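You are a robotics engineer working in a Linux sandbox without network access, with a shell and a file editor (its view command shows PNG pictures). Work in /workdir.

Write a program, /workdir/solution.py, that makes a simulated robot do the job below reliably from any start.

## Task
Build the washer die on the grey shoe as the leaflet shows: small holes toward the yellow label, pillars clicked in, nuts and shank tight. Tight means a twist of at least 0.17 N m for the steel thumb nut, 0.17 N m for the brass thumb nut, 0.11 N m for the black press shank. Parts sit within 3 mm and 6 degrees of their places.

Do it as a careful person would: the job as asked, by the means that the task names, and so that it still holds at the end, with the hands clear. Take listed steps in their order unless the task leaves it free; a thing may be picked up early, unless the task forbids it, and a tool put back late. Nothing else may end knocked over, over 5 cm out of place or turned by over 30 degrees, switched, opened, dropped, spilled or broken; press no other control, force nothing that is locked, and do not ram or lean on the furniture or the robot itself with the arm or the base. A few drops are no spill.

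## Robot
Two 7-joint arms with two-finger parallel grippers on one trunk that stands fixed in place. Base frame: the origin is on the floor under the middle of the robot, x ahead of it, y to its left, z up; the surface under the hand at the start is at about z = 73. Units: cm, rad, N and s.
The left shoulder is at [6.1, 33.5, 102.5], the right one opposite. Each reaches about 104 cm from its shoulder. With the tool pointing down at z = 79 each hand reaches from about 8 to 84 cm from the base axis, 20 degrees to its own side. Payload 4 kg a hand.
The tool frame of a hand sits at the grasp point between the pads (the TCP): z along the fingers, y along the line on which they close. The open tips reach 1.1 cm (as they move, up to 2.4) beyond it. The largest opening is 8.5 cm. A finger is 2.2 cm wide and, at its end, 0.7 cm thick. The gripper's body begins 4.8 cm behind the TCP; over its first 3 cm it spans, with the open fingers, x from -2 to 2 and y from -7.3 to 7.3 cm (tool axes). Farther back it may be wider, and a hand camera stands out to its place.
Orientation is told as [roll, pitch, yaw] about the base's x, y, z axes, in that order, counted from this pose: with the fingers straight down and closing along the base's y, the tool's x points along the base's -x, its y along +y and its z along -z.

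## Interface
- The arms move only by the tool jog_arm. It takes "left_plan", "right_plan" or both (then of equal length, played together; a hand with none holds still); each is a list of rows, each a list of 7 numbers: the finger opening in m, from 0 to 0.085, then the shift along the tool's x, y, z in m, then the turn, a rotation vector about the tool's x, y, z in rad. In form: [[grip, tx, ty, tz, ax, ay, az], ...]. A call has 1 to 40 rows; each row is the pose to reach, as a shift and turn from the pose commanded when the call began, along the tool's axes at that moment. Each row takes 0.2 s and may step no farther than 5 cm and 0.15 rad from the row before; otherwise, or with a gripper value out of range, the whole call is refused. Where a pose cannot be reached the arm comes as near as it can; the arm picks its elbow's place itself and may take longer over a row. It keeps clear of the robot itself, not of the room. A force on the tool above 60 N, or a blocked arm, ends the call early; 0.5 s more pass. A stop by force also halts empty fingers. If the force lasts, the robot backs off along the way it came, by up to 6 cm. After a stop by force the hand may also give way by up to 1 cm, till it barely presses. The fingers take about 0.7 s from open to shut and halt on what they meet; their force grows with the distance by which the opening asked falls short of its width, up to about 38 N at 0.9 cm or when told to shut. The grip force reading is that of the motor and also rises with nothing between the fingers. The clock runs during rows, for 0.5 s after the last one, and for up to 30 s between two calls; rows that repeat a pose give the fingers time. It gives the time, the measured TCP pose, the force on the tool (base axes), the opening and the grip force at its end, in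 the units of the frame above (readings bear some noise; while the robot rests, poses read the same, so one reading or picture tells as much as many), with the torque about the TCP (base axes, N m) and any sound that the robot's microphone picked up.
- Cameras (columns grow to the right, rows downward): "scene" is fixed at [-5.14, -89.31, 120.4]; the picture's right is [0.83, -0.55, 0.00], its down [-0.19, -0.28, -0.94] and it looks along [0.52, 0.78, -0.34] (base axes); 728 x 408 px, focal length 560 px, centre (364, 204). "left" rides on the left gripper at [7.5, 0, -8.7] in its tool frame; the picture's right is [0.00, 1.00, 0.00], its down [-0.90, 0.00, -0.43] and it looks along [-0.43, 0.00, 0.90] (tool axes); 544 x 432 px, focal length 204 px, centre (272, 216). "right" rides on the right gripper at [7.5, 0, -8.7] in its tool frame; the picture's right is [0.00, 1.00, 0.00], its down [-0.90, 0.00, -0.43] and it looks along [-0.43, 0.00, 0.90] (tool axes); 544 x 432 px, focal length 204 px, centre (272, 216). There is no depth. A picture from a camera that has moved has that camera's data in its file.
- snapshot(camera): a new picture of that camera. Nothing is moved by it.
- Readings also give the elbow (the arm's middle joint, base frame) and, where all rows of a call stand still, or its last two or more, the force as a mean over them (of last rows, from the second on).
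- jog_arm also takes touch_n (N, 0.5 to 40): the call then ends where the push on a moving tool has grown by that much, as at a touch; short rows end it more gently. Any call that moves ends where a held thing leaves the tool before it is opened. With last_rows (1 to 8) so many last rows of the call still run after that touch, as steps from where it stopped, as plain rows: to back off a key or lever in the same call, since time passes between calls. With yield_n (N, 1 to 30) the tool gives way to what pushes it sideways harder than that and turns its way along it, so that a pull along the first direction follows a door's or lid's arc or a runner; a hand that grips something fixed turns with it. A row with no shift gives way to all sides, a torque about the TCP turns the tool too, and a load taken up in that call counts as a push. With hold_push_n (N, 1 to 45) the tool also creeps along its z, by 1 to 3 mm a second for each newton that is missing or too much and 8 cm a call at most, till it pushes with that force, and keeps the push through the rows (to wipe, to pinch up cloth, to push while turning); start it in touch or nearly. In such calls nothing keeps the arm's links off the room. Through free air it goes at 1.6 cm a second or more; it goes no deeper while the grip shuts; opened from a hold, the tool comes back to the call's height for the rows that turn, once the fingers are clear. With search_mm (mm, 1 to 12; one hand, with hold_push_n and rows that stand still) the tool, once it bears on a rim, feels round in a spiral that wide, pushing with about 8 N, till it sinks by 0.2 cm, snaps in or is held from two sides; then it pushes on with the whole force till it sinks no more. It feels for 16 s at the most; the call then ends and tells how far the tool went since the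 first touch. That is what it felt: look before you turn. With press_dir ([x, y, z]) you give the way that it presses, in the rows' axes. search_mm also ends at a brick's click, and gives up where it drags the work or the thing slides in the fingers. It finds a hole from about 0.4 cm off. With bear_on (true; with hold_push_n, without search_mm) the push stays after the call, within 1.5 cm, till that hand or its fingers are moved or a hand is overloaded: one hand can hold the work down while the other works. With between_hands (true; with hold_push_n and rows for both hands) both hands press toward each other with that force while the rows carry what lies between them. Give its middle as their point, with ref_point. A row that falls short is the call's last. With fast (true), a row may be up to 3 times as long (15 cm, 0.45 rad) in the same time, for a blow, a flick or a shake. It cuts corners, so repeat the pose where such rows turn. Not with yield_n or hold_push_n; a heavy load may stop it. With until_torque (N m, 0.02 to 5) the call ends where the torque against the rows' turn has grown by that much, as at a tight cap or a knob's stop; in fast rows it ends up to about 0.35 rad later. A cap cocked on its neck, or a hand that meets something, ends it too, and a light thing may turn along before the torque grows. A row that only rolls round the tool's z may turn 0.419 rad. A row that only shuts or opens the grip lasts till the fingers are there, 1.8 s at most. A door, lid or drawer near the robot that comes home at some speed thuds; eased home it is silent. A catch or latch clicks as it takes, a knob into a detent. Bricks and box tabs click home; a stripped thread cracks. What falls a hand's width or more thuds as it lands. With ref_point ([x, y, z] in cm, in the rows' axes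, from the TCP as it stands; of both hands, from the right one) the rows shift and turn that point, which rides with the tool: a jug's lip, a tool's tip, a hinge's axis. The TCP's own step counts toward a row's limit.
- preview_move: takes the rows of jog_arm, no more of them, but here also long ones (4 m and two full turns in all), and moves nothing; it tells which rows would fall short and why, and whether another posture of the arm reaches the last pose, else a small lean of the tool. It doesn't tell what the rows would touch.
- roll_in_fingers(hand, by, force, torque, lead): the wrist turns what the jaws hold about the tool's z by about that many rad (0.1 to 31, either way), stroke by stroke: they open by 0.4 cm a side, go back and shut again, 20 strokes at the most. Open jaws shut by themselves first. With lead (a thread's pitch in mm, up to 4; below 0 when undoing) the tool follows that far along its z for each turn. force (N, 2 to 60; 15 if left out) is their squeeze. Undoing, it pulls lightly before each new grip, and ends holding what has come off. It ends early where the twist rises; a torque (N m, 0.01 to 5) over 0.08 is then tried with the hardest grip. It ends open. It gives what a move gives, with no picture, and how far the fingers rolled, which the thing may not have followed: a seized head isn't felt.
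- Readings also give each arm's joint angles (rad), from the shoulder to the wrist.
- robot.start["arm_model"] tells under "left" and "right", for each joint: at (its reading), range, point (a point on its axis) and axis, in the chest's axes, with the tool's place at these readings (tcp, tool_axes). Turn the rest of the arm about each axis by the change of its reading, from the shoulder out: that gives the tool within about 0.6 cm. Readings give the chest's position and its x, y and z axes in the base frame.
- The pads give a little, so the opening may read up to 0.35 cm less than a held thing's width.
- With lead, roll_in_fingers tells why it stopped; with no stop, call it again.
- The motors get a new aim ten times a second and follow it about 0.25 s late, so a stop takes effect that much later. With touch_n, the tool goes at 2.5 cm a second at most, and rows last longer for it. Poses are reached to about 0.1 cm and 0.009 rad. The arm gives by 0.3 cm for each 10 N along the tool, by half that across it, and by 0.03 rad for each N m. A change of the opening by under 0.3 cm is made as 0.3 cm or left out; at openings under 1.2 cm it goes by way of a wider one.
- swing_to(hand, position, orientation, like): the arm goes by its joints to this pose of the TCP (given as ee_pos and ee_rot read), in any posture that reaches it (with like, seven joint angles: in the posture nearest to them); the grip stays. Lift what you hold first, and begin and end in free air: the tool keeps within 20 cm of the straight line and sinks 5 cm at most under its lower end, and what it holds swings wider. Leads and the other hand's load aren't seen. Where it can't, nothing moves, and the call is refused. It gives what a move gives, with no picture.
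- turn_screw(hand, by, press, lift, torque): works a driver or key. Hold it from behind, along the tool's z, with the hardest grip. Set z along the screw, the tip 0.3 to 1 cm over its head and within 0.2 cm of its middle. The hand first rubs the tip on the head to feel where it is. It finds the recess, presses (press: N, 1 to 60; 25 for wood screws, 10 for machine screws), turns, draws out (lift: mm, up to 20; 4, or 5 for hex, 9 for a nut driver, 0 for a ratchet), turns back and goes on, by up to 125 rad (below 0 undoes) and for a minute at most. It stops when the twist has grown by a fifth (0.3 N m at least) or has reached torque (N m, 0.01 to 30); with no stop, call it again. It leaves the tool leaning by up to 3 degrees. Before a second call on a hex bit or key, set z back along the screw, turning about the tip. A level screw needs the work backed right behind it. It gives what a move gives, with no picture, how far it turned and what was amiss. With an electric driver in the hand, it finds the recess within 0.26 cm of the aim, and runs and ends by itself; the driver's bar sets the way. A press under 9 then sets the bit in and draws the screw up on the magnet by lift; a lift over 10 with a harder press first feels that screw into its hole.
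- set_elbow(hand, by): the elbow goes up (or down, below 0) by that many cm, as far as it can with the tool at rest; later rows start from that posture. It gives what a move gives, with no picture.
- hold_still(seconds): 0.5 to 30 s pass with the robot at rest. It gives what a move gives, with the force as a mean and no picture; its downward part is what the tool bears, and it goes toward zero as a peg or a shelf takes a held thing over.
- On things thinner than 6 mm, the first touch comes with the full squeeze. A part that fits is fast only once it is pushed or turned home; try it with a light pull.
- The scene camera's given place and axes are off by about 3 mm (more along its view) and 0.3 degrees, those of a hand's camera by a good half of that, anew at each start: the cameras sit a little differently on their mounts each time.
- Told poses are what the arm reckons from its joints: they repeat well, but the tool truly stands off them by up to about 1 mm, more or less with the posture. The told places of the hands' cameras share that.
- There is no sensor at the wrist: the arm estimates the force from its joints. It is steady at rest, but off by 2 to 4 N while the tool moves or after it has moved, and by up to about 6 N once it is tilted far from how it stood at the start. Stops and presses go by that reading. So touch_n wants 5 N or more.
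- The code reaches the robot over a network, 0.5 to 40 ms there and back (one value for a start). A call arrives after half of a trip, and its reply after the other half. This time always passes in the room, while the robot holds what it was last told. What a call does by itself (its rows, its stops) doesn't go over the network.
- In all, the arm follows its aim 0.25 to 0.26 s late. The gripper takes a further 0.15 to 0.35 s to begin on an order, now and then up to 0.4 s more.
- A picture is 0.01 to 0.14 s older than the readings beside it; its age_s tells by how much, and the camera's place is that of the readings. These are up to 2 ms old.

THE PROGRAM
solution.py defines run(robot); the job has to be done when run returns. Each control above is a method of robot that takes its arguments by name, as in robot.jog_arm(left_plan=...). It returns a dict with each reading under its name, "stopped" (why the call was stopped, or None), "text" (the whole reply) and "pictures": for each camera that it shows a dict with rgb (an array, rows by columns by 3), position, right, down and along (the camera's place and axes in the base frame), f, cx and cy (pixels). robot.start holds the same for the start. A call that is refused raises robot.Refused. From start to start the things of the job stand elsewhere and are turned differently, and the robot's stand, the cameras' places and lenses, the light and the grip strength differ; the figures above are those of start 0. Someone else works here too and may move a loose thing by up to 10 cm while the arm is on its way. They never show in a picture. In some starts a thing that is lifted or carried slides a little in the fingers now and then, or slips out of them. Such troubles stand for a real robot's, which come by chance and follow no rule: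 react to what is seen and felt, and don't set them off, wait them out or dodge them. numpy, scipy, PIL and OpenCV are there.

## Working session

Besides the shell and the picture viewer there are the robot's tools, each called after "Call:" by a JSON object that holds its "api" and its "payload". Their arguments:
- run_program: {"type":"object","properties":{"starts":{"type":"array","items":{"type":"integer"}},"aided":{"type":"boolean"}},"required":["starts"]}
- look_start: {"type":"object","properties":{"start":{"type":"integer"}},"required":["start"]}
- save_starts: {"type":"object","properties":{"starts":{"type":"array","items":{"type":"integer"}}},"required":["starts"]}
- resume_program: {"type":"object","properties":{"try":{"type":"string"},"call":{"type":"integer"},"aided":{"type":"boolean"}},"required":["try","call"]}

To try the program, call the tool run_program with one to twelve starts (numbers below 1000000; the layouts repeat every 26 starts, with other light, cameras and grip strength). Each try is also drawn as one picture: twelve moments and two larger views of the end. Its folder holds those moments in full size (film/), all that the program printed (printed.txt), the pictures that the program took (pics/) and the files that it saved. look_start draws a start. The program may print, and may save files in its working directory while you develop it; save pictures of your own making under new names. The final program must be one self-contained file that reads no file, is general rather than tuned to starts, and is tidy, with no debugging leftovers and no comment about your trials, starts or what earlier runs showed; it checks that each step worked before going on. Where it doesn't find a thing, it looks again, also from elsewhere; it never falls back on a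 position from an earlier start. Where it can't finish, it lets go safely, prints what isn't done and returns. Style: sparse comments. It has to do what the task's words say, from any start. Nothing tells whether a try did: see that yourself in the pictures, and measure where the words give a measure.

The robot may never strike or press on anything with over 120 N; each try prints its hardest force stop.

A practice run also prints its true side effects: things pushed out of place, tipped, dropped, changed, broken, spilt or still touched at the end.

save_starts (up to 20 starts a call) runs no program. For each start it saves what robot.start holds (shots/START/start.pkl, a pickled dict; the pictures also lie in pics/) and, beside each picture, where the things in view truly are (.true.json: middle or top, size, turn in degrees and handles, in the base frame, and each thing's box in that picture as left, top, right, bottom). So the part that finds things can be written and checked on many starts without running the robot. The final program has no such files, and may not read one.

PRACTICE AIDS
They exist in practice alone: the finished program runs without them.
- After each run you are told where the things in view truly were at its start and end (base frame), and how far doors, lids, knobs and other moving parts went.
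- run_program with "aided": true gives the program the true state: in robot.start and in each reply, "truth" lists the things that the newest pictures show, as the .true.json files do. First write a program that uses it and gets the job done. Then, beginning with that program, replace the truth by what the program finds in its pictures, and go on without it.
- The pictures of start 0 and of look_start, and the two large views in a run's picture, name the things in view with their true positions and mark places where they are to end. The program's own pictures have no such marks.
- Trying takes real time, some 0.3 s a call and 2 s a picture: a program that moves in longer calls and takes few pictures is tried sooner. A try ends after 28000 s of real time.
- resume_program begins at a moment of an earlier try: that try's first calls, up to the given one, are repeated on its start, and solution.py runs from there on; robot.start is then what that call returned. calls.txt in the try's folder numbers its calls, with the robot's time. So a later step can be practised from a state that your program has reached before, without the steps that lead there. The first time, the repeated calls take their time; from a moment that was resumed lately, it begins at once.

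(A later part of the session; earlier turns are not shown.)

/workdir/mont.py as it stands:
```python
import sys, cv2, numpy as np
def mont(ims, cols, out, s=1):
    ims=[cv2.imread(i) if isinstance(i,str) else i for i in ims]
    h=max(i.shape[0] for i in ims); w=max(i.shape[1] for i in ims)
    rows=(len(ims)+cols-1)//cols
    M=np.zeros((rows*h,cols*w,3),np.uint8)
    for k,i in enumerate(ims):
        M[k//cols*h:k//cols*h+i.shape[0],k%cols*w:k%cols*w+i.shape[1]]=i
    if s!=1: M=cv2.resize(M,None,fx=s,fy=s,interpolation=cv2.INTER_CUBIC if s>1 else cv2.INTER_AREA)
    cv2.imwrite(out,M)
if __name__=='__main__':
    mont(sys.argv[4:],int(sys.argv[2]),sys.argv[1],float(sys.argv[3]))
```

Call:
{"api": "run_program", "payload": {"starts": [1,2,3,4,5,6,7,8,9,10,11,12]}}

```text
start 1: the program ran to its end; ended at 79 s after 74 calls; force stops 0; side effects: none; picture: runs/006_start1/film.png
truly, at the start (base frame, cm): steel die plate middle [69.6, 17.2, 73.6], turned -9.0 degrees; small die ring middle [48.8, 13.0, 73.6], turned 20.0 degrees; large die ring middle [56.8, -24.5, 74.5], turned -91.0 degrees; blue stripper plate middle [44.3, 39.9, 73.5], turned -70.0 degrees; long punch plate middle [70.7, 38.4, 75.1], turned -92.0 degrees; green spacer plate middle [35.9, 12.1, 73.4], turned 11.0 degrees; red top plate middle [58.7, 36.7, 73.6], turned -70.0 degrees; small round punch middle [77.7, -31.8, 75.4], turned 118.0 degrees; large round punch middle [46.5, -11.1, 75.4], turned 72.0 degrees; yellow die spring middle [60.8, -36.9, 74.3], turned -177.0 degrees; brass guide bush middle [67.0, 3.6, 75.0], turned -7.0 degrees; yellow die spring middle [55.6, -7.1, 75.9], turned 23.0 degrees; brass guide bush middle [51.9, -19.3, 75.9], turned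 -43.0 degrees; steel thumb nut middle [71.4, -1.6, 73.7], turned -146.0 degrees; brass thumb nut middle [41.6, -30.6, 73.7], turned -68.0 degrees; guide pillar middle [70.0, -10.0, 78.9], turned -90.0 degrees
truly, at the end (base frame, cm): steel die plate middle [69.6, 17.2, 73.6], turned -9.0 degrees; small die ring middle [48.8, 13.0, 73.6], turned 20.0 degrees; large die ring middle [56.8, -24.5, 74.5], turned -91.0 degrees; blue stripper plate middle [44.3, 39.9, 73.5], turned -70.0 degrees; long punch plate middle [70.7, 38.4, 75.1], turned -92.0 degrees; green spacer plate middle [35.9, 12.1, 73.4], turned 11.0 degrees; red top plate middle [58.7, 36.7, 73.6], turned -70.0 degrees; small round punch middle [77.7, -31.8, 75.4], turned 118.0 degrees; large round punch middle [46.5, -11.1, 75.4], turned 72.0 degrees; yellow die spring middle [60.8, -36.9, 74.3], turned -177.0 degrees; brass guide bush middle [67.0, 3.6, 75.0], turned -7.0 degrees; yellow die spring middle [55.6, -7.1, 75.9], turned 23.0 degrees; brass guide bush middle [51.9, -19.3, 75.9], turned -43.0 degrees; steel thumb nut middle [71.4, -1.6, 73.7], turned -146.0 degrees; brass thumb nut middle [41.6, -30.6, 73.7], turned -68.0 degrees; guide pillar middle [70.0, -10.0, 78.9], turned -90.0 degrees
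/workdir/runs/006_start1 2
STOP None [69.36  3.99 95.27] [69.5 -4.  95.3]
STOP None [72.42  4.14 96.09] [82.29589703  4.         98.90740692]
120.21182799339294

start 2: the program ran to its end; ended at 75 s after 77 calls; force stops 0; side effects: none; picture: runs/006_start2/film.png
truly, at the start (base frame, cm): steel die plate middle [50.5, 42.9, 73.6], turned 3.0 degrees; small die ring middle [59.1, -23.6, 74.5], turned 101.0 degrees; large die ring middle [51.1, -14.5, 74.5], turned -165.0 degrees; blue stripper plate middle [42.5, 31.1, 73.5], turned 147.0 degrees; long punch plate middle [71.2, 42.4, 75.1], turned -87.0 degrees; green spacer plate middle [69.1, 15.9, 73.4], turned 68.0 degrees; red top plate middle [63.5, 39.7, 73.6], turned -90.0 degrees; small round punch middle [68.4, 24.3, 75.4], turned 154.0 degrees; large round punch middle [58.6, -36.6, 75.4], turned 157.0 degrees; yellow die spring middle [54.7, 2.0, 75.0], turned -45.0 degrees; brass guide bush middle [34.8, -17.4, 75.0], turned -171.0 degrees; yellow die spring middle [69.2, 5.6, 75.0], turned 8.0 degrees; brass guide bush middle [53.1, -27.5, 75.9], turned -78.0 degrees; steel thumb nut middle [63.3, -19.7, 74.6], turned 154.0 degrees; brass thumb nut middle [31.3, -3.8, 73.7], turned 146.0 degrees; guide pillar middle [70.2, -6.9, 78.9], turned -90.0 degrees
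truly, at the end (base frame, cm): steel die plate middle [50.5, 42.9, 73.6], turned 3.0 degrees; small die ring middle [59.1, -23.6, 74.5], turned 101.0 degrees; large die ring middle [51.1, -14.5, 74.5], turned -165.0 degrees; blue stripper plate middle [42.5, 31.1, 73.5], turned 147.0 degrees; long punch plate middle [71.2, 42.4, 75.1], turned -87.0 degrees; green spacer plate middle [69.1, 15.9, 73.4], turned 68.0 degrees; red top plate middle [63.5, 39.7, 73.6], turned -90.0 degrees; small round punch middle [68.4, 24.3, 75.4], turned 154.0 degrees; large round punch middle [58.6, -36.6, 75.4], turned 157.0 degrees; yellow die spring middle [54.7, 2.0, 75.0], turned -45.0 degrees; brass guide bush middle [34.8, -17.4, 75.0], turned -171.0 degrees; yellow die spring middle [69.2, 5.6, 75.0], turned 8.0 degrees; brass guide bush middle [53.1, -27.5, 75.9], turned -78.0 degrees; steel thumb nut middle [63.3, -19.7, 74.6], turned 154.0 degrees; brass thumb nut middle [31.3, -3.8, 73.7], turned 146.0 degrees; guide pillar middle [70.2, -6.9, 78.9], turned -90.0 degrees
/workdir/runs/006_start2 2
STOP None [47.35 -3.78 95.15] [55.5 -4.  95.3]
STOP None [69.4  13.76 95.35] [69.5 12.  95.3]
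STOP None [69.32 13.56 95.34] [69.5 -4.  95.3]
STOP None [69.6  13.28 95.48] [82.29589703  4.         98.90740692]
STOP None [65.03  4.85 88.19] [63.5  2.  87.3]
STOP None [64.9   4.85 88.21] [56.00597245  7.49999762 87.3       ]
STOP None [64.74  4.7  88.12] [58.70000476  3.43097245 87.755     ]
STOP None [64.75  4.71 88.15] [52.50000951  2.0119449  87.3       ]
111.54171562194824

start 3: the program ran to its end; ended at 78 s after 74 calls; force stops 0; side effects: none; picture: runs/006_start3/film.png
truly, at the start (base frame, cm): steel die plate middle [39.4, -4.0, 73.6], turned 169.0 degrees; small die ring middle [36.3, -42.4, 73.6], turned -13.0 degrees; large die ring middle [76.5, -47.0, 73.6], turned -144.0 degrees; blue stripper plate middle [46.8, 26.9, 73.5], turned -1.0 degrees; long punch plate middle [69.7, 22.9, 75.1], turned -93.0 degrees; green spacer plate middle [67.6, -6.4, 73.4], turned 109.0 degrees; red top plate middle [60.0, 16.9, 73.6], turned 94.0 degrees; small round punch middle [52.0, -41.2, 76.3], turned -120.0 degrees; large round punch middle [63.8, -29.4, 76.3], turned -87.0 degrees; yellow die spring middle [75.1, -10.6, 75.0], turned 111.0 degrees; brass guide bush middle [44.2, -9.7, 75.0], turned 58.0 degrees; yellow die spring middle [68.5, -54.8, 75.0], turned 36.0 degrees; brass guide bush middle [37.2, -16.7, 75.0], turned -172.0 degrees; steel thumb nut middle [44.7, -22.4, 73.7], turned -26.0 degrees; brass thumb nut middle [84.6, -38.6, 73.7], turned 49.0 degrees; guide pillar middle [70.0, -25.0, 78.9], turned -90.0 degrees
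truly, at the end (base frame, cm): steel die plate middle [39.4, -4.0, 73.6], turned 169.0 degrees; small die ring middle [36.3, -42.4, 73.6], turned -13.0 degrees; large die ring middle [76.5, -47.0, 73.6], turned -144.0 degrees; blue stripper plate middle [46.8, 26.9, 73.5], turned -1.0 degrees; long punch plate middle [69.7, 22.9, 75.1], turned -93.0 degrees; green spacer plate middle [67.6, -6.4, 73.4], turned 109.0 degrees; red top plate middle [60.0, 16.9, 73.6], turned 94.0 degrees; small round punch middle [52.0, -41.2, 76.3], turned -120.0 degrees; large round punch middle [63.8, -29.4, 76.3], turned -87.0 degrees; yellow die spring middle [75.1, -10.6, 75.0], turned 111.0 degrees; brass guide bush middle [44.2, -9.7, 75.0], turned 58.0 degrees; yellow die spring middle [68.5, -54.8, 75.0], turned 36.0 degrees; brass guide bush middle [37.2, -16.7, 75.0], turned -172.0 degrees; steel thumb nut middle [44.7, -22.4, 73.7], turned -26.0 degrees; brass thumb nut middle [84.6, -38.6, 73.7], turned 49.0 degrees; guide pillar middle [70.0, -25.0, 78.9], turned -90.0 degrees
/workdir/runs/006_start3 2
STOP None [69.3   3.54 95.13] [69.5 -4.  95.3]
STOP None [72.42  3.74 96.02] [82.29589703  4.         98.90740692]
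117.72007369995117

start 4: the program ran to its end; ended at 75 s after 74 calls; force stops 0; side effects: none; picture: runs/006_start4/film.png
truly, at the start (base frame, cm): steel die plate middle [39.9, 10.3, 73.6], turned -54.0 degrees; small die ring middle [86.4, -39.3, 73.6], turned 96.0 degrees; large die ring middle [78.9, -17.0, 73.6], turned 122.0 degrees; blue stripper plate middle [46.9, 30.2, 73.5], turned -145.0 degrees; long punch plate middle [75.0, 20.6, 75.1], turned -92.0 degrees; green spacer plate middle [51.9, 2.8, 73.4], turned -126.0 degrees; red top plate middle [63.8, 23.3, 73.6], turned -98.0 degrees; small round punch middle [37.3, -29.7, 75.4], turned -38.0 degrees; large round punch middle [43.2, -49.7, 75.4], turned -92.0 degrees; yellow die spring middle [52.7, -22.7, 75.0], turned 85.0 degrees; brass guide bush middle [54.5, -15.8, 75.0], turned -167.0 degrees; yellow die spring middle [73.3, -6.0, 75.0], turned 14.0 degrees; brass guide bush middle [44.4, -36.4, 75.0], turned 165.0 degrees; steel thumb nut middle [83.9, -52.4, 73.7], turned 29.0 degrees; brass thumb nut middle [48.0, -7.4, 73.7], turned -52.0 degrees; guide pillar middle [75.0, -25.0, 78.9], turned -90.0 degrees
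truly, at the end (base frame, cm): steel die plate middle [39.9, 10.3, 73.6], turned -54.0 degrees; small die ring middle [86.4, -39.3, 73.6], turned 96.0 degrees; large die ring middle [78.9, -17.0, 73.6], turned 122.0 degrees; blue stripper plate middle [46.9, 30.2, 73.5], turned -145.0 degrees; long punch plate middle [75.0, 20.6, 75.1], turned -92.0 degrees; green spacer plate middle [51.9, 2.8, 73.4], turned -126.0 degrees; red top plate middle [63.8, 23.3, 73.6], turned -98.0 degrees; small round punch middle [37.3, -29.7, 75.4], turned -38.0 degrees; large round punch middle [43.2, -49.7, 75.4], turned -92.0 degrees; yellow die spring middle [52.7, -22.7, 75.0], turned 85.0 degrees; brass guide bush middle [54.5, -15.8, 75.0], turned -167.0 degrees; yellow die spring middle [73.3, -6.0, 75.0], turned 14.0 degrees; brass guide bush middle [44.4, -36.4, 75.0], turned 165.0 degrees; steel thumb nut middle [83.9, -52.4, 73.7], turned 29.0 degrees; brass thumb nut middle [48.0, -7.4, 73.7], turned -52.0 degrees; guide pillar middle [75.0, -25.0, 78.9], turned -90.0 degrees
/workdir/runs/006_start4 2
STOP None [69.29  3.52 95.17] [69.5 -4.  95.3]
STOP None [72.32  3.7  96.02] [82.29589703  4.         98.90740692]
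STOP None [49.84 -4.14 95.3 ] [55.5 -4.  95.3]
STOP None [ 69.44 -16.71  95.27] [69.5 -4.  95.3]
STOP None [ 69.34 -16.27  95.  ] [63.5  2.  87.3]
STOP None [55.11 -5.08 87.35] [52.50000951  1.9880551  87.3       ]
STOP None [ 78.26 -12.67  95.65] [ 82.47998659 -14.00560617  97.06613178]
116.5352897644043

start 5: the program ran to its end; ended at 79 s after 74 calls; force stops 0; side effects: none; picture: runs/006_start5/film.png
truly, at the start (base frame, cm): steel die plate middle [43.6, 32.1, 73.6], turned 100.0 degrees; small die ring middle [62.7, -14.1, 74.5], turned -68.0 degrees; large die ring middle [37.0, -7.9, 73.6], turned 126.0 degrees; blue stripper plate middle [39.5, 51.6, 73.5], turned -5.0 degrees; long punch plate middle [69.2, 32.5, 75.1], turned 99.0 degrees; green spacer plate middle [41.9, 13.8, 73.4], turned 166.0 degrees; red top plate middle [58.4, 42.9, 73.6], turned 75.0 degrees; small round punch middle [53.3, -11.7, 76.3], turned 160.0 degrees; large round punch middle [50.9, -29.0, 76.3], turned -12.0 degrees; yellow die spring middle [43.9, -23.4, 75.0], turned -173.0 degrees; brass guide bush middle [68.9, 4.5, 75.0], turned -74.0 degrees; yellow die spring middle [46.4, -18.0, 74.2], turned 97.0 degrees; brass guide bush middle [80.5, -18.8, 75.0], turned -54.0 degrees; steel thumb nut middle [43.0, -2.9, 73.7], turned 3.0 degrees; brass thumb nut middle [41.5, 2.5, 73.7], turned -63.0 degrees; guide pillar middle [70.0, -10.0, 78.9], turned -90.0 degrees
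truly, at the end (base frame, cm): steel die plate middle [43.6, 32.1, 73.6], turned 100.0 degrees; small die ring middle [62.7, -14.1, 74.5], turned -68.0 degrees; large die ring middle [37.0, -7.9, 73.6], turned 126.0 degrees; long punch plate middle [69.2, 32.5, 75.1], turned 99.0 degrees; green spacer plate middle [41.9, 13.8, 73.4], turned 166.0 degrees; small round punch middle [53.3, -11.7, 76.3], turned 160.0 degrees; large round punch middle [50.9, -29.0, 76.3], turned -12.0 degrees; yellow die spring middle [43.9, -23.4, 75.0], turned -173.0 degrees; brass guide bush middle [68.9, 4.5, 75.0], turned -74.0 degrees; yellow die spring middle [46.4, -18.0, 74.2], turned 97.0 degrees; brass guide bush middle [80.5, -18.8, 75.0], turned -54.0 degrees; steel thumb nut middle [43.0, -2.9, 73.7], turned 3.0 degrees; brass thumb nut middle [41.5, 2.5, 73.7], turned -63.0 degrees; guide pillar middle [70.0, -10.0, 78.9], turned -90.0 degrees; steel thumb nut middle [51.2, -22.4, 74.6], turned -161.0 degrees; brass thumb nut middle [47.8, -34.1, 73.7], turned 34.0 degrees
/workdir/runs/006_start5 2
STOP None [69.32  3.63 95.28] [69.5 -4.  95.3]
STOP None [73.34  3.67 96.26] [82.29589703  4.         98.90740692]
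119.85578393936157

start 6: the program ran to its end; ended at 71 s after 78 calls; force stops 0; side effects: none; picture: runs/006_start6/film.png
truly, at the start (base frame, cm): steel die plate middle [36.2, 1.4, 73.6], turned -142.0 degrees; small die ring middle [51.7, -19.0, 73.6], turned 123.0 degrees; large die ring middle [49.7, -33.6, 74.2], turned 54.0 degrees; blue stripper plate middle [47.0, 30.9, 73.5], turned 112.0 degrees; long punch plate middle [70.4, 11.6, 75.1], turned -90.0 degrees; green spacer plate middle [69.1, -9.4, 73.4], turned -35.0 degrees; red top plate middle [61.5, 23.1, 73.6], turned -101.0 degrees; small round punch middle [70.0, -17.5, 75.4], turned -2.0 degrees; large round punch middle [64.0, -13.6, 75.4], turned -127.0 degrees; yellow die spring middle [64.0, 4.1, 75.0], turned 108.0 degrees; brass guide bush middle [45.8, -3.6, 75.0], turned -125.0 degrees; yellow die spring middle [53.6, -38.1, 75.9], turned -101.0 degrees; brass guide bush middle [65.9, -26.1, 75.9], turned -159.0 degrees; steel thumb nut middle [68.2, -57.2, 73.7], turned -64.0 degrees; brass thumb nut middle [78.5, -46.2, 73.7], turned -169.0 degrees; guide pillar middle [70.0, -25.0, 78.9], turned -90.0 degrees
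truly, at the end (base frame, cm): steel die plate middle [36.2, 1.4, 73.6], turned -142.0 degrees; small die ring middle [51.7, -19.0, 73.6], turned 123.0 degrees; large die ring middle [49.7, -33.6, 74.2], turned 54.0 degrees; blue stripper plate middle [47.0, 30.9, 73.5], turned 112.0 degrees; long punch plate middle [70.4, 11.6, 75.1], turned -90.0 degrees; green spacer plate middle [69.1, -9.4, 73.4], turned -35.0 degrees; red top plate middle [61.5, 23.1, 73.6], turned -101.0 degrees; small round punch middle [70.0, -17.5, 75.4], turned -2.0 degrees; large round punch middle [64.0, -13.6, 75.4], turned -127.0 degrees; yellow die spring middle [64.0, 4.1, 75.0], turned 108.0 degrees; brass guide bush middle [45.8, -3.6, 75.0], turned -125.0 degrees; yellow die spring middle [53.6, -38.1, 75.9], turned -101.0 degrees; brass guide bush middle [65.9, -26.1, 75.9], turned -159.0 degrees; steel thumb nut middle [68.2, -57.2, 73.7], turned -64.0 degrees; brass thumb nut middle [78.5, -46.2, 73.7], turned -169.0 degrees; guide pillar middle [70.0, -25.0, 78.9], turned -90.0 degrees
/workdir/runs/006_start6 2
STOP None [69.29  3.5  95.18] [69.5 -4.  95.3]
STOP None [72.36  3.74 96.04] [82.29589703  4.         98.90740692]
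STOP None [ 69.4  -13.88  95.37] [69.5 -4.  95.3]
STOP None [ 68.48 -11.75  94.3 ] [63.5  2.  87.3]
STOP None [ 68.35 -11.69  94.19] [56.00597245 -7.49999762 87.3       ]
STOP None [ 68.25 -11.64  94.16] [60.42500476 -4.85097245 90.745     ]
STOP None [ 68.18 -11.58  94.14] [52.50000951  1.9880551  87.3       ]
STOP None [ 68.19 -11.6   94.14] [ 75.32999329 -12.79280308  95.60306589]
STOP None [ 68.18 -11.6   94.13] [ 82.47998659 -14.00560617  97.06613178]
STOP None [ 68.1  -11.55  94.03] [ 75.32999329 -21.80280308  95.59806589]
STOP None [ 67.98 -11.56  94.03] [ 82.47998659 -32.00560617  97.06613178]
STOP None [ 67.98 -11.57  94.03] [ 75.22999329 -30.78280308  95.54806589]
STOP None [ 67.92 -11.61  94.05] [ 82.47998659 -50.00560617  97.06613178]
108.36116194725037

start 7: the program ran to its end; ended at 74 s after 74 calls; force stops 0; side effects: none; picture: runs/006_start7/film.png
truly, at the start (base frame, cm): steel die plate middle [53.3, 30.1, 73.6], turned -95.0 degrees; small die ring middle [80.7, 11.3, 73.6], turned 80.0 degrees; large die ring middle [63.3, -3.2, 74.2], turned 71.0 degrees; blue stripper plate middle [48.5, 44.4, 73.5], turned 85.0 degrees; long punch plate middle [75.7, 37.4, 75.1], turned -96.0 degrees; green spacer plate middle [74.0, 15.0, 73.4], turned 73.0 degrees; red top plate middle [63.6, 37.3, 73.6], turned -98.0 degrees; small round punch middle [39.8, -22.8, 75.4], turned 177.0 degrees; large round punch middle [81.1, -21.4, 75.4], turned 32.0 degrees; yellow die spring middle [88.8, -22.4, 75.0], turned -172.0 degrees; brass guide bush middle [71.3, -37.1, 75.0], turned 144.0 degrees; yellow die spring middle [50.5, 12.4, 75.0], turned -6.0 degrees; brass guide bush middle [35.0, -13.8, 75.0], turned 154.0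 degrees; steel thumb nut middle [37.9, 0.2, 73.7], turned 160.0 degrees; brass thumb nut middle [52.5, -6.8, 73.7], turned -56.0 degrees; guide pillar middle [75.0, -10.0, 78.9], turned -90.0 degrees
truly, at the end (base frame, cm): steel die plate middle [53.3, 30.1, 73.6], turned -95.0 degrees; small die ring middle [80.7, 11.3, 73.6], turned 80.0 degrees; large die ring middle [63.3, -3.2, 74.2], turned 71.0 degrees; blue stripper plate middle [48.5, 44.4, 73.5], turned 85.0 degrees; long punch plate middle [75.7, 37.4, 75.1], turned -96.0 degrees; green spacer plate middle [74.0, 15.0, 73.4], turned 73.0 degrees; red top plate middle [63.6, 37.3, 73.6], turned -98.0 degrees; small round punch middle [39.8, -22.8, 75.4], turned 177.0 degrees; large round punch middle [81.1, -21.4, 75.4], turned 32.0 degrees; yellow die spring middle [88.8, -22.4, 75.0], turned -172.0 degrees; brass guide bush middle [71.3, -37.1, 75.0], turned 144.0 degrees; yellow die spring middle [50.5, 12.4, 75.0], turned -6.0 degrees; brass guide bush middle [35.0, -13.8, 75.0], turned 154.0 degrees; steel thumb nut middle [37.9, 0.2, 73.7], turned 160.0 degrees; brass thumb nut middle [52.5, -6.8, 73.7], turned -56.0 degrees; guide pillar middle [75.0, -10.0, 78.9], turned -90.0 degrees
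/workdir/runs/006_start7 2
STOP None [69.36  3.57 95.3 ] [69.5 -4.  95.3]
STOP None [73.41  3.71 96.38] [82.29589703  4.         98.90740692]
109.07753729820251

start 8: the program ran to its end; ended at 75 s after 74 calls; force stops 0; side effects: none; picture: runs/006_start8/film.png
truly, at the start (base frame, cm): steel die plate middle [46.0, -2.3, 73.6], turned -173.0 degrees; small die ring middle [83.8, -42.8, 73.6], turned -132.0 degrees; large die ring middle [95.5, -34.1, 73.6], turned -118.0 degrees; blue stripper plate middle [52.8, 26.9, 73.5], turned 149.0 degrees; long punch plate middle [76.4, 24.7, 75.1], turned -90.0 degrees; green spacer plate middle [49.2, 14.8, 73.4], turned 94.0 degrees; red top plate middle [68.1, 25.8, 73.6], turned -88.0 degrees; small round punch middle [56.0, 2.6, 75.4], turned 12.0 degrees; large round punch middle [88.0, -32.2, 75.4], turned 9.0 degrees; yellow die spring middle [72.1, -5.5, 75.0], turned -27.0 degrees; brass guide bush middle [68.3, -48.4, 75.0], turned -2.0 degrees; yellow die spring middle [73.5, -12.6, 75.0], turned -140.0 degrees; brass guide bush middle [74.4, -46.1, 75.0], turned 179.0 degrees; steel thumb nut middle [61.5, -30.5, 74.6], turned 125.0 degrees; brass thumb nut middle [61.8, -53.1, 73.7], turned 26.0 degrees; guide pillar middle [75.0, -20.0, 78.9], turned -90.0 degrees
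truly, at the end (base frame, cm): steel die plate middle [46.0, -2.3, 73.6], turned -173.0 degrees; small die ring middle [83.8, -42.8, 73.6], turned -132.0 degrees; large die ring middle [95.5, -34.1, 73.6], turned -118.0 degrees; blue stripper plate middle [52.8, 26.9, 73.5], turned 149.0 degrees; long punch plate middle [76.4, 24.7, 75.1], turned -90.0 degrees; green spacer plate middle [49.2, 14.8, 73.4], turned 94.0 degrees; red top plate middle [68.1, 25.8, 73.6], turned -88.0 degrees; small round punch middle [56.0, 2.6, 75.4], turned 12.0 degrees; large round punch middle [88.0, -32.2, 75.4], turned 9.0 degrees; yellow die spring middle [72.1, -5.5, 75.0], turned -27.0 degrees; brass guide bush middle [68.3, -48.4, 75.0], turned -2.0 degrees; yellow die spring middle [73.5, -12.6, 75.0], turned -140.0 degrees; brass guide bush middle [74.4, -46.1, 75.0], turned 179.0 degrees; steel thumb nut middle [61.5, -30.5, 74.6], turned 125.0 degrees; brass thumb nut middle [61.8, -53.1, 73.7], turned 26.0 degrees; guide pillar middle [75.0, -20.0, 78.9], turned -90.0 degrees
/workdir/runs/006_start8 2
STOP None [69.26  3.5  95.26] [69.5 -4.  95.3]
STOP None [73.33  3.8  96.51] [82.29589703  4.         98.90740692]
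114.94176888465881

start 9: the program ran to its end; ended at 80 s after 74 calls; force stops 0; side effects: none; picture: runs/006_start9/film.png
truly, at the start (base frame, cm): steel die plate middle [41.7, 5.7, 73.6], turned 80.0 degrees; small die ring middle [66.0, -34.7, 74.5], turned 18.0 degrees; large die ring middle [66.2, -2.4, 73.6], turned -30.0 degrees; blue stripper plate middle [39.5, 24.4, 73.5], turned 108.0 degrees; long punch plate middle [68.1, 28.1, 75.1], turned -84.0 degrees; green spacer plate middle [69.4, 10.6, 73.4], turned -81.0 degrees; red top plate middle [50.1, 45.2, 73.6], turned 22.0 degrees; small round punch middle [70.7, -3.9, 75.4], turned -135.0 degrees; large round punch middle [54.6, -38.4, 76.3], turned -52.0 degrees; yellow die spring middle [68.0, 10.7, 75.8], turned -121.0 degrees; brass guide bush middle [41.7, -25.5, 75.0], turned 119.0 degrees; yellow die spring middle [65.6, -8.6, 75.0], turned -53.0 degrees; brass guide bush middle [78.9, -15.3, 75.0], turned -87.0 degrees; steel thumb nut middle [52.9, -15.2, 74.6], turned -55.0 degrees; brass thumb nut middle [72.7, -8.4, 73.7], turned -153.0 degrees; guide pillar middle [70.0, -15.0, 78.9], turned -90.0 degrees
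truly, at the end (base frame, cm): steel die plate middle [41.7, 5.7, 73.6], turned 80.0 degrees; small die ring middle [66.0, -34.7, 74.5], turned 18.0 degrees; large die ring middle [66.2, -2.4, 73.6], turned -30.0 degrees; blue stripper plate middle [39.5, 24.4, 73.5], turned 108.0 degrees; long punch plate middle [68.1, 28.1, 75.1], turned -84.0 degrees; green spacer plate middle [69.4, 10.6, 73.4], turned -81.0 degrees; red top plate middle [50.1, 45.2, 73.6], turned 22.0 degrees; small round punch middle [70.7, -3.9, 75.4], turned -135.0 degrees; large round punch middle [54.6, -38.4, 76.3], turned -52.0 degrees; yellow die spring middle [68.0, 10.7, 75.8], turned -121.0 degrees; brass guide bush middle [41.7, -25.5, 75.0], turned 119.0 degrees; yellow die spring middle [65.6, -8.6, 75.0], turned -53.0 degrees; brass guide bush middle [78.9, -15.3, 75.0], turned -87.0 degrees; steel thumb nut middle [52.9, -15.2, 74.6], turned -55.0 degrees; brass thumb nut middle [72.7, -8.4, 73.7], turned -153.0 degrees; guide pillar middle [70.0, -15.0, 78.9], turned -90.0 degrees
/workdir/runs/006_start9 2
STOP None [69.3   3.59 95.3 ] [69.5 -4.  95.3]
STOP None [73.44  3.74 96.41] [82.29589703  4.         98.90740692]
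123.38786172866821

start 10: the program ran to its end; ended at 77 s after 74 calls; force stops 0; side effects: none; picture: runs/006_start10/film.png
truly, at the start (base frame, cm): steel die plate middle [48.9, 14.2, 73.6], turned 149.0 degrees; small die ring middle [50.0, -4.1, 73.6], turned 58.0 degrees; large die ring middle [62.7, -28.6, 74.5], turned -126.0 degrees; blue stripper plate middle [58.7, 45.0, 73.5], turned -38.0 degrees; long punch plate middle [74.0, 37.5, 75.1], turned -99.0 degrees; green spacer plate middle [74.2, 21.0, 73.4], turned 2.0 degrees; red top plate middle [55.6, 31.9, 73.6], turned -19.0 degrees; small round punch middle [56.5, 6.6, 75.4], turned -50.0 degrees; large round punch middle [38.5, -14.0, 75.4], turned -55.0 degrees; yellow die spring middle [70.6, 1.5, 75.0], turned -23.0 degrees; brass guide bush middle [40.9, -24.4, 75.0], turned 138.0 degrees; yellow die spring middle [57.3, -4.3, 74.3], turned 180.0 degrees; brass guide bush middle [48.4, -39.6, 75.0], turned -49.0 degrees; steel thumb nut middle [89.5, -12.6, 73.7], turned -133.0 degrees; brass thumb nut middle [62.7, -11.3, 74.6], turned 109.0 degrees; guide pillar middle [75.0, -10.0, 78.9], turned -90.0 degrees
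truly, at the end (base frame, cm): steel die plate middle [48.9, 14.2, 73.6], turned 149.0 degrees; small die ring middle [50.0, -4.1, 73.6], turned 58.0 degrees; large die ring middle [62.7, -28.6, 74.5], turned -126.0 degrees; blue stripper plate middle [58.7, 45.0, 73.5], turned -38.0 degrees; long punch plate middle [74.0, 37.5, 75.1], turned -99.0 degrees; green spacer plate middle [74.2, 21.0, 73.4], turned 2.0 degrees; red top plate middle [55.6, 31.9, 73.6], turned -19.0 degrees; small round punch middle [56.5, 6.6, 75.4], turned -50.0 degrees; large round punch middle [38.5, -14.0, 75.4], turned -55.0 degrees; yellow die spring middle [70.6, 1.5, 75.0], turned -23.0 degrees; brass guide bush middle [40.9, -24.4, 75.0], turned 138.0 degrees; yellow die spring middle [57.3, -4.3, 74.3], turned 180.0 degrees; brass guide bush middle [48.4, -39.6, 75.0], turned -49.0 degrees; steel thumb nut middle [89.5, -12.6, 73.7], turned -133.0 degrees; brass thumb nut middle [62.7, -11.3, 74.6], turned 109.0 degrees; guide pillar middle [75.0, -10.0, 78.9], turned -90.0 degrees
/workdir/runs/006_start10 2
STOP None [69.35  4.18 95.29] [69.5 -4.  95.3]
STOP None [72.45  4.22 96.15] [82.29589703  4.         98.90740692]
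STOP None [ 69.02 -52.16  95.31] [ 69.5 -52.   95.3]
113.42260551452637

start 11: the program ran to its end; ended at 77 s after 74 calls; force stops 0; side effects: none; picture: runs/006_start11/film.png
truly, at the start (base frame, cm): steel die plate middle [38.2, 8.1, 73.6], turned -61.0 degrees; small die ring middle [56.8, -43.0, 73.6], turned 58.0 degrees; large die ring middle [82.4, -17.0, 73.6], turned 114.0 degrees; blue stripper plate middle [47.5, 34.9, 73.5], turned -43.0 degrees; long punch plate middle [68.7, 33.5, 75.1], turned 90.0 degrees; green spacer plate middle [68.5, 8.6, 73.4], turned 114.0 degrees; red top plate middle [61.6, 30.2, 73.6], turned -90.0 degrees; small round punch middle [68.2, -46.4, 75.4], turned -150.0 degrees; large round punch middle [39.2, -29.1, 75.4], turned -41.0 degrees; yellow die spring middle [47.4, 10.6, 75.0], turned -172.0 degrees; brass guide bush middle [75.5, -12.4, 75.0], turned 9.0 degrees; yellow die spring middle [59.1, -21.2, 75.9], turned -169.0 degrees; brass guide bush middle [75.3, -25.5, 75.0], turned -155.0 degrees; steel thumb nut middle [46.8, 0.2, 73.7], turned 128.0 degrees; brass thumb nut middle [54.7, -33.0, 74.6], turned 69.0 degrees; guide pillar middle [70.0, -15.0, 78.9], turned -90.0 degrees
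truly, at the end (base frame, cm): steel die plate middle [38.2, 8.1, 73.6], turned -61.0 degrees; small die ring middle [56.8, -43.0, 73.6], turned 58.0 degrees; large die ring middle [82.4, -17.0, 73.6], turned 114.0 degrees; blue stripper plate middle [47.5, 34.9, 73.5], turned -43.0 degrees; long punch plate middle [68.7, 33.5, 75.1], turned 90.0 degrees; green spacer plate middle [68.5, 8.6, 73.4], turned 114.0 degrees; red top plate middle [61.6, 30.2, 73.6], turned -90.0 degrees; small round punch middle [68.2, -46.4, 75.4], turned -150.0 degrees; large round punch middle [39.2, -29.1, 75.4], turned -41.0 degrees; yellow die spring middle [47.4, 10.6, 75.0], turned -172.0 degrees; brass guide bush middle [75.5, -12.4, 75.0], turned 9.0 degrees; yellow die spring middle [59.1, -21.2, 75.9], turned -169.0 degrees; brass guide bush middle [75.3, -25.5, 75.0], turned -155.0 degrees; steel thumb nut middle [46.8, 0.2, 73.7], turned 128.0 degrees; brass thumb nut middle [54.7, -33.0, 74.6], turned 69.0 degrees; guide pillar middle [70.0, -15.0, 78.9], turned -90.0 degrees
/workdir/runs/006_start11 2
STOP None [69.41  3.91 95.26] [69.5 -4.  95.3]
STOP None [72.5   4.01 96.13] [82.29589703  4.         98.90740692]
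120.73648738861084

start 12: the program ran to its end; ended at 75 s after 74 calls; force stops 0; side effects: none; picture: runs/006_start12/film.png
truly, at the start (base frame, cm): steel die plate middle [66.1, 7.4, 73.6], turned 104.0 degrees; small die ring middle [70.2, -47.4, 73.6], turned 130.0 degrees; large die ring middle [69.6, -7.0, 73.6], turned 55.0 degrees; blue stripper plate middle [51.0, 42.6, 73.5], turned -133.0 degrees; long punch plate middle [69.8, 24.9, 75.1], turned -94.0 degrees; green spacer plate middle [42.7, 14.6, 73.4], turned -55.0 degrees; red top plate middle [58.6, 24.8, 73.6], turned -95.0 degrees; small round punch middle [46.3, -0.3, 75.4], turned 0.0 degrees; large round punch middle [59.5, -31.3, 76.3], turned 0.0 degrees; yellow die spring middle [50.6, -49.3, 75.0], turned 11.0 degrees; brass guide bush middle [48.3, -30.3, 75.0], turned 108.0 degrees; yellow die spring middle [44.5, -6.8, 75.0], turned 49.0 degrees; brass guide bush middle [36.4, -30.6, 75.0], turned 137.0 degrees; steel thumb nut middle [87.2, -24.9, 73.7], turned -101.0 degrees; brass thumb nut middle [40.1, -16.4, 73.7], turned -16.0 degrees; guide pillar middle [70.0, -20.0, 78.9], turned -90.0 degrees
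truly, at the end (base frame, cm): steel die plate middle [66.1, 7.4, 73.6], turned 104.0 degrees; small die ring middle [70.2, -47.4, 73.6], turned 130.0 degrees; large die ring middle [69.6, -7.0, 73.6], turned 55.0 degrees; long punch plate middle [69.8, 24.9, 75.1], turned -94.0 degrees; green spacer plate middle [42.7, 14.6, 73.4], turned -55.0 degrees; red top plate middle [58.6, 24.8, 73.6], turned -95.0 degrees; small round punch middle [46.3, -0.3, 75.4], turned 0.0 degrees; large round punch middle [59.5, -31.3, 76.3], turned 0.0 degrees; yellow die spring middle [50.6, -49.3, 75.0], turned 11.0 degrees; brass guide bush middle [48.3, -30.3, 75.0], turned 108.0 degrees; yellow die spring middle [44.5, -6.8, 75.0], turned 49.0 degrees; brass guide bush middle [36.4, -30.6, 75.0], turned 137.0 degrees; steel thumb nut middle [87.2, -24.9, 73.7], turned -101.0 degrees; brass thumb nut middle [40.1, -16.4, 73.7], turned -16.0 degrees; guide pillar middle [70.0, -20.0, 78.9], turned -90.0 degrees; steel thumb nut middle [79.9, -23.1, 73.7], turned -157.0 degrees
/workdir/runs/006_start12 2
STOP None [69.4   3.96 95.22] [69.5 -4.  95.3]
STOP None [73.53  4.17 96.36] [82.29589703  4.         98.90740692]
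116.26533007621765
```

```bash
ls /workdir/runs
```

```text
002_start1
003_start0
004_start0
005_start0
006_start1
006_start10
006_start11
006_start12
006_start2
006_start3
006_start4
006_start5
006_start6
006_start7
006_start8
006_start9
```

```bash
cd /workdir
cat runs/006_start6/calls.txt | sed -n 55,78p | tr '\n' ';'
```

```text
55 55.8 s jog_arm;56 55.9 s snapshot;57 58.1 s jog_arm;58 58.1 s snapshot;59 60.4 s jog_arm;60 60.5 s snapshot;61 62.5 s jog_arm;62 62.5 s snapshot;63 63.5 s jog_arm;64 63.5 s snapshot;65 64.2 s jog_arm;66 64.2 s snapshot;67 65.0 s jog_arm;68 65.7 s jog_arm;69 65.7 s snapshot;70 66.4 s jog_arm;71 67.1 s jog_arm;72 67.1 s snapshot;73 68.6 s jog_arm;74 69.4 s jog_arm;75 69.4 s snapshot;76 70.1 s jog_arm;77 70.8 s jog_arm;78 70.8 s snapshot;
```

View /workdir/runs/006_start6/film.png

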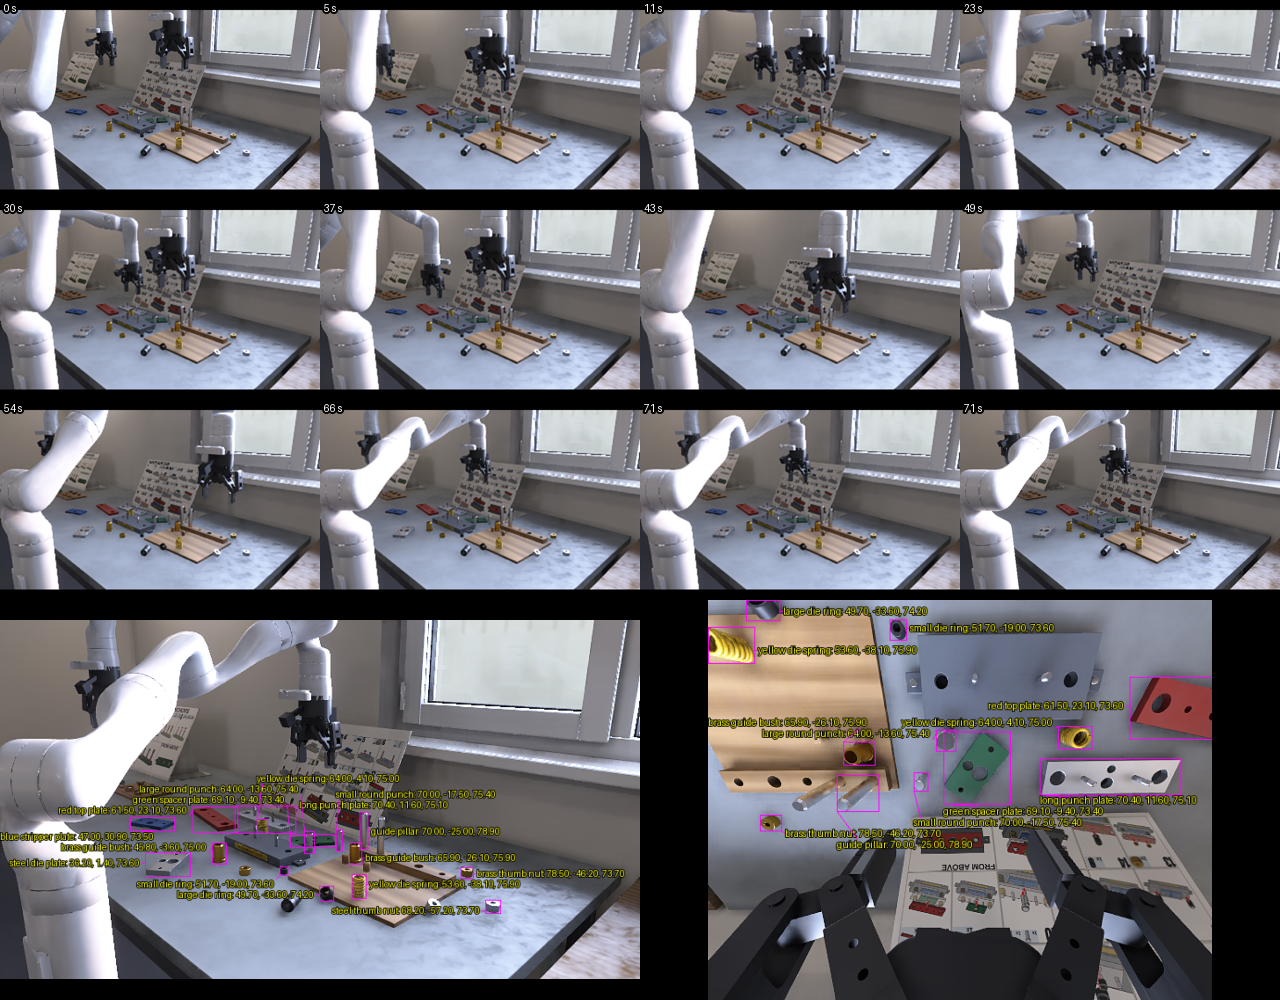

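```bash
cd /workdir; cat > kin0.py <<'E'
import numpy as np, pickle
from scipy.spatial.transform import Rotation as Rot
st=pickle.load(open('shots/0/start.pkl','rb'))
def rodr(a,t):
    K=np.array([[0,-a[2],a[1]],[a[2],0,-a[0]],[-a[1],a[0],0]]); return np.eye(3)+np.sin(t)*K+(1-np.cos(t))*K@K
def fk(m,q):
    R=np.eye(3); t=np.zeros(3); P=[];A=[]
    for a,p,d in zip(np.array(m['axis']),np.array(m['point']),q-np.array(m['at'])):
        a=a/np.linalg.norm(a); P.append(R@p+t); A.append(R@a); r=rodr(a,d); t=t+R@(p-r@p); R=R@r
    return R@np.array(m['tcp'])+t, R@np.array(m['tool_axes']).T, np.array(P), np.array(A)
if __name__=='__main__':
  for side in ['left','right']:
    m=st['arm_model'][side]
    p,R,P,A=fk(m,np.zeros(7)); print(side,p.round(1)); print(P.round(1)); print(A.round(2))
    for j4 in [0.035,0.2,0.4,0.6,0.7,0.8,1.0,1.5,2.0,2.5]:
        q=np.array([0,0,0,j4,0,0,0.]); p,R,P,A=fk(m,q); print(j4,np.linalg.norm(P[5]-P[1]).round(2),end='; ')
    print()
  m=st['arm_model']['right']
  for q in [[-0.517, 1.299, -1.822, 0.574, 1.637, 1.937, 3.061],[0.412, 1.255, -1.487, 0.072, 1.463, 1.874, 2.655],[0.143, 1.244, -1.478, 1.196, 1.229, 1.609, -1.323]]:
    print(fk(m,np.array(q))[0]+[0,0,102.49])
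E
python3 kin0.py
```

```text
left [  6.   32.9 104.5]
[[  6.   33.  -12.8]
 [  6.   33.5   0. ]
 [  6.   34.2  21. ]
 [  6.   33.5  42.1]
 [  6.   32.9  62.9]
 [  6.   32.9  73.5]
 [  6.   32.9  90.3]]
[[ 0.  0. -1.]
 [ 0.  1.  0.]
 [-0.  0.  1.]
 [ 0.  1.  0.]
 [-0.  0.  1.]
 [ 0.  1. -0.]
 [ 0.  0.  1.]]
0.035 73.51; 0.2 73.16; 0.4 72.08; 0.6 70.3; 0.7 69.16; 0.8 67.84; 1.0 64.72; 1.5 54.27; 2.0 40.71; 2.5 25.29; 
right [  6.  -32.8 104.5]
[[  6.  -33.  -12.8]
 [  6.  -33.5   0. ]
 [  6.  -34.2  21. ]
 [  6.  -33.5  42.1]
 [  6.  -32.9  62.9]
 [  6.  -32.9  73.5]
 [  6.  -32.8  90.2]]
[[ 0.  0.  1.]
 [ 0.  1.  0.]
 [-0. -0. -1.]
 [ 0.  1. -0.]
 [-0. -0. -1.]
 [ 0.  1. -0.]
 [ 0. -0. -1.]]
0.035 73.5; 0.2 73.15; 0.4 72.07; 0.6 70.3; 0.7 69.15; 0.8 67.83; 1.0 64.71; 1.5 54.27; 2.0 40.71; 2.5 25.28; 
[ 69.42154376 -51.98135742  95.19530781]
[69.30375498 -3.96892925 95.3697129 ]
[52.50708048  2.05913359 87.37470783]
```

```bash
cd /workdir; cat > dv.py <<'E'
import numpy as np, cv2, pickle, json
def load(s):
    return pickle.load(open('runs/005_start0/survey.pkl' if s==0 else f'runs/006_start{s}/survey.pkl','rb'))
def truth(s):
    return json.load(open(f'shots/{s}/pics/000_scene.true.json'))['things']
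def proj(p,X):
    d=X-np.array(p['position']); z=d@np.array(p['along'])
    return p['cx']+p['f']*(d@np.array(p['right']))/z, p['cy']+p['f']*(d@np.array(p['down']))/z, z
def mosaic(D,z=73.5,res=0.125):
    xs=np.arange(100,22,-res); ys=np.arange(60,-66,-res)
    X=np.stack(np.broadcast_arrays(xs[:,None],ys[None,:],z),-1)
    best=np.full(X.shape[:2],1e9); out=np.zeros(X.shape[:2]+(3,),np.uint8)
    for d in D:
        p=d['pic']; u,v,w=proj(p,X)
        c=np.hypot(*(X[...,:2]-np.array(p['position'])[:2]).transpose(2,0,1))
        ok=(w>0)&(u>0)&(u<543)&(v>0)&(v<240)&(c<best)
        im=cv2.remap(p['rgb'],u.astype(np.float32),v.astype(np.float32),cv2.INTER_CUBIC)
        out[ok]=im[ok]; best[ok]=c[ok]
    return out[...,::-1]
E
python3 - <<'E'
from dv import *
from mont import mont
mont([mosaic(load(s),res=0.15) for s in (1,5,6,7)],2,'v/a.png')
mont([mosaic(load(s),res=0.15) for s in (8,9,10,12)],2,'v/b.png')
E
```

```text
(no output)
```

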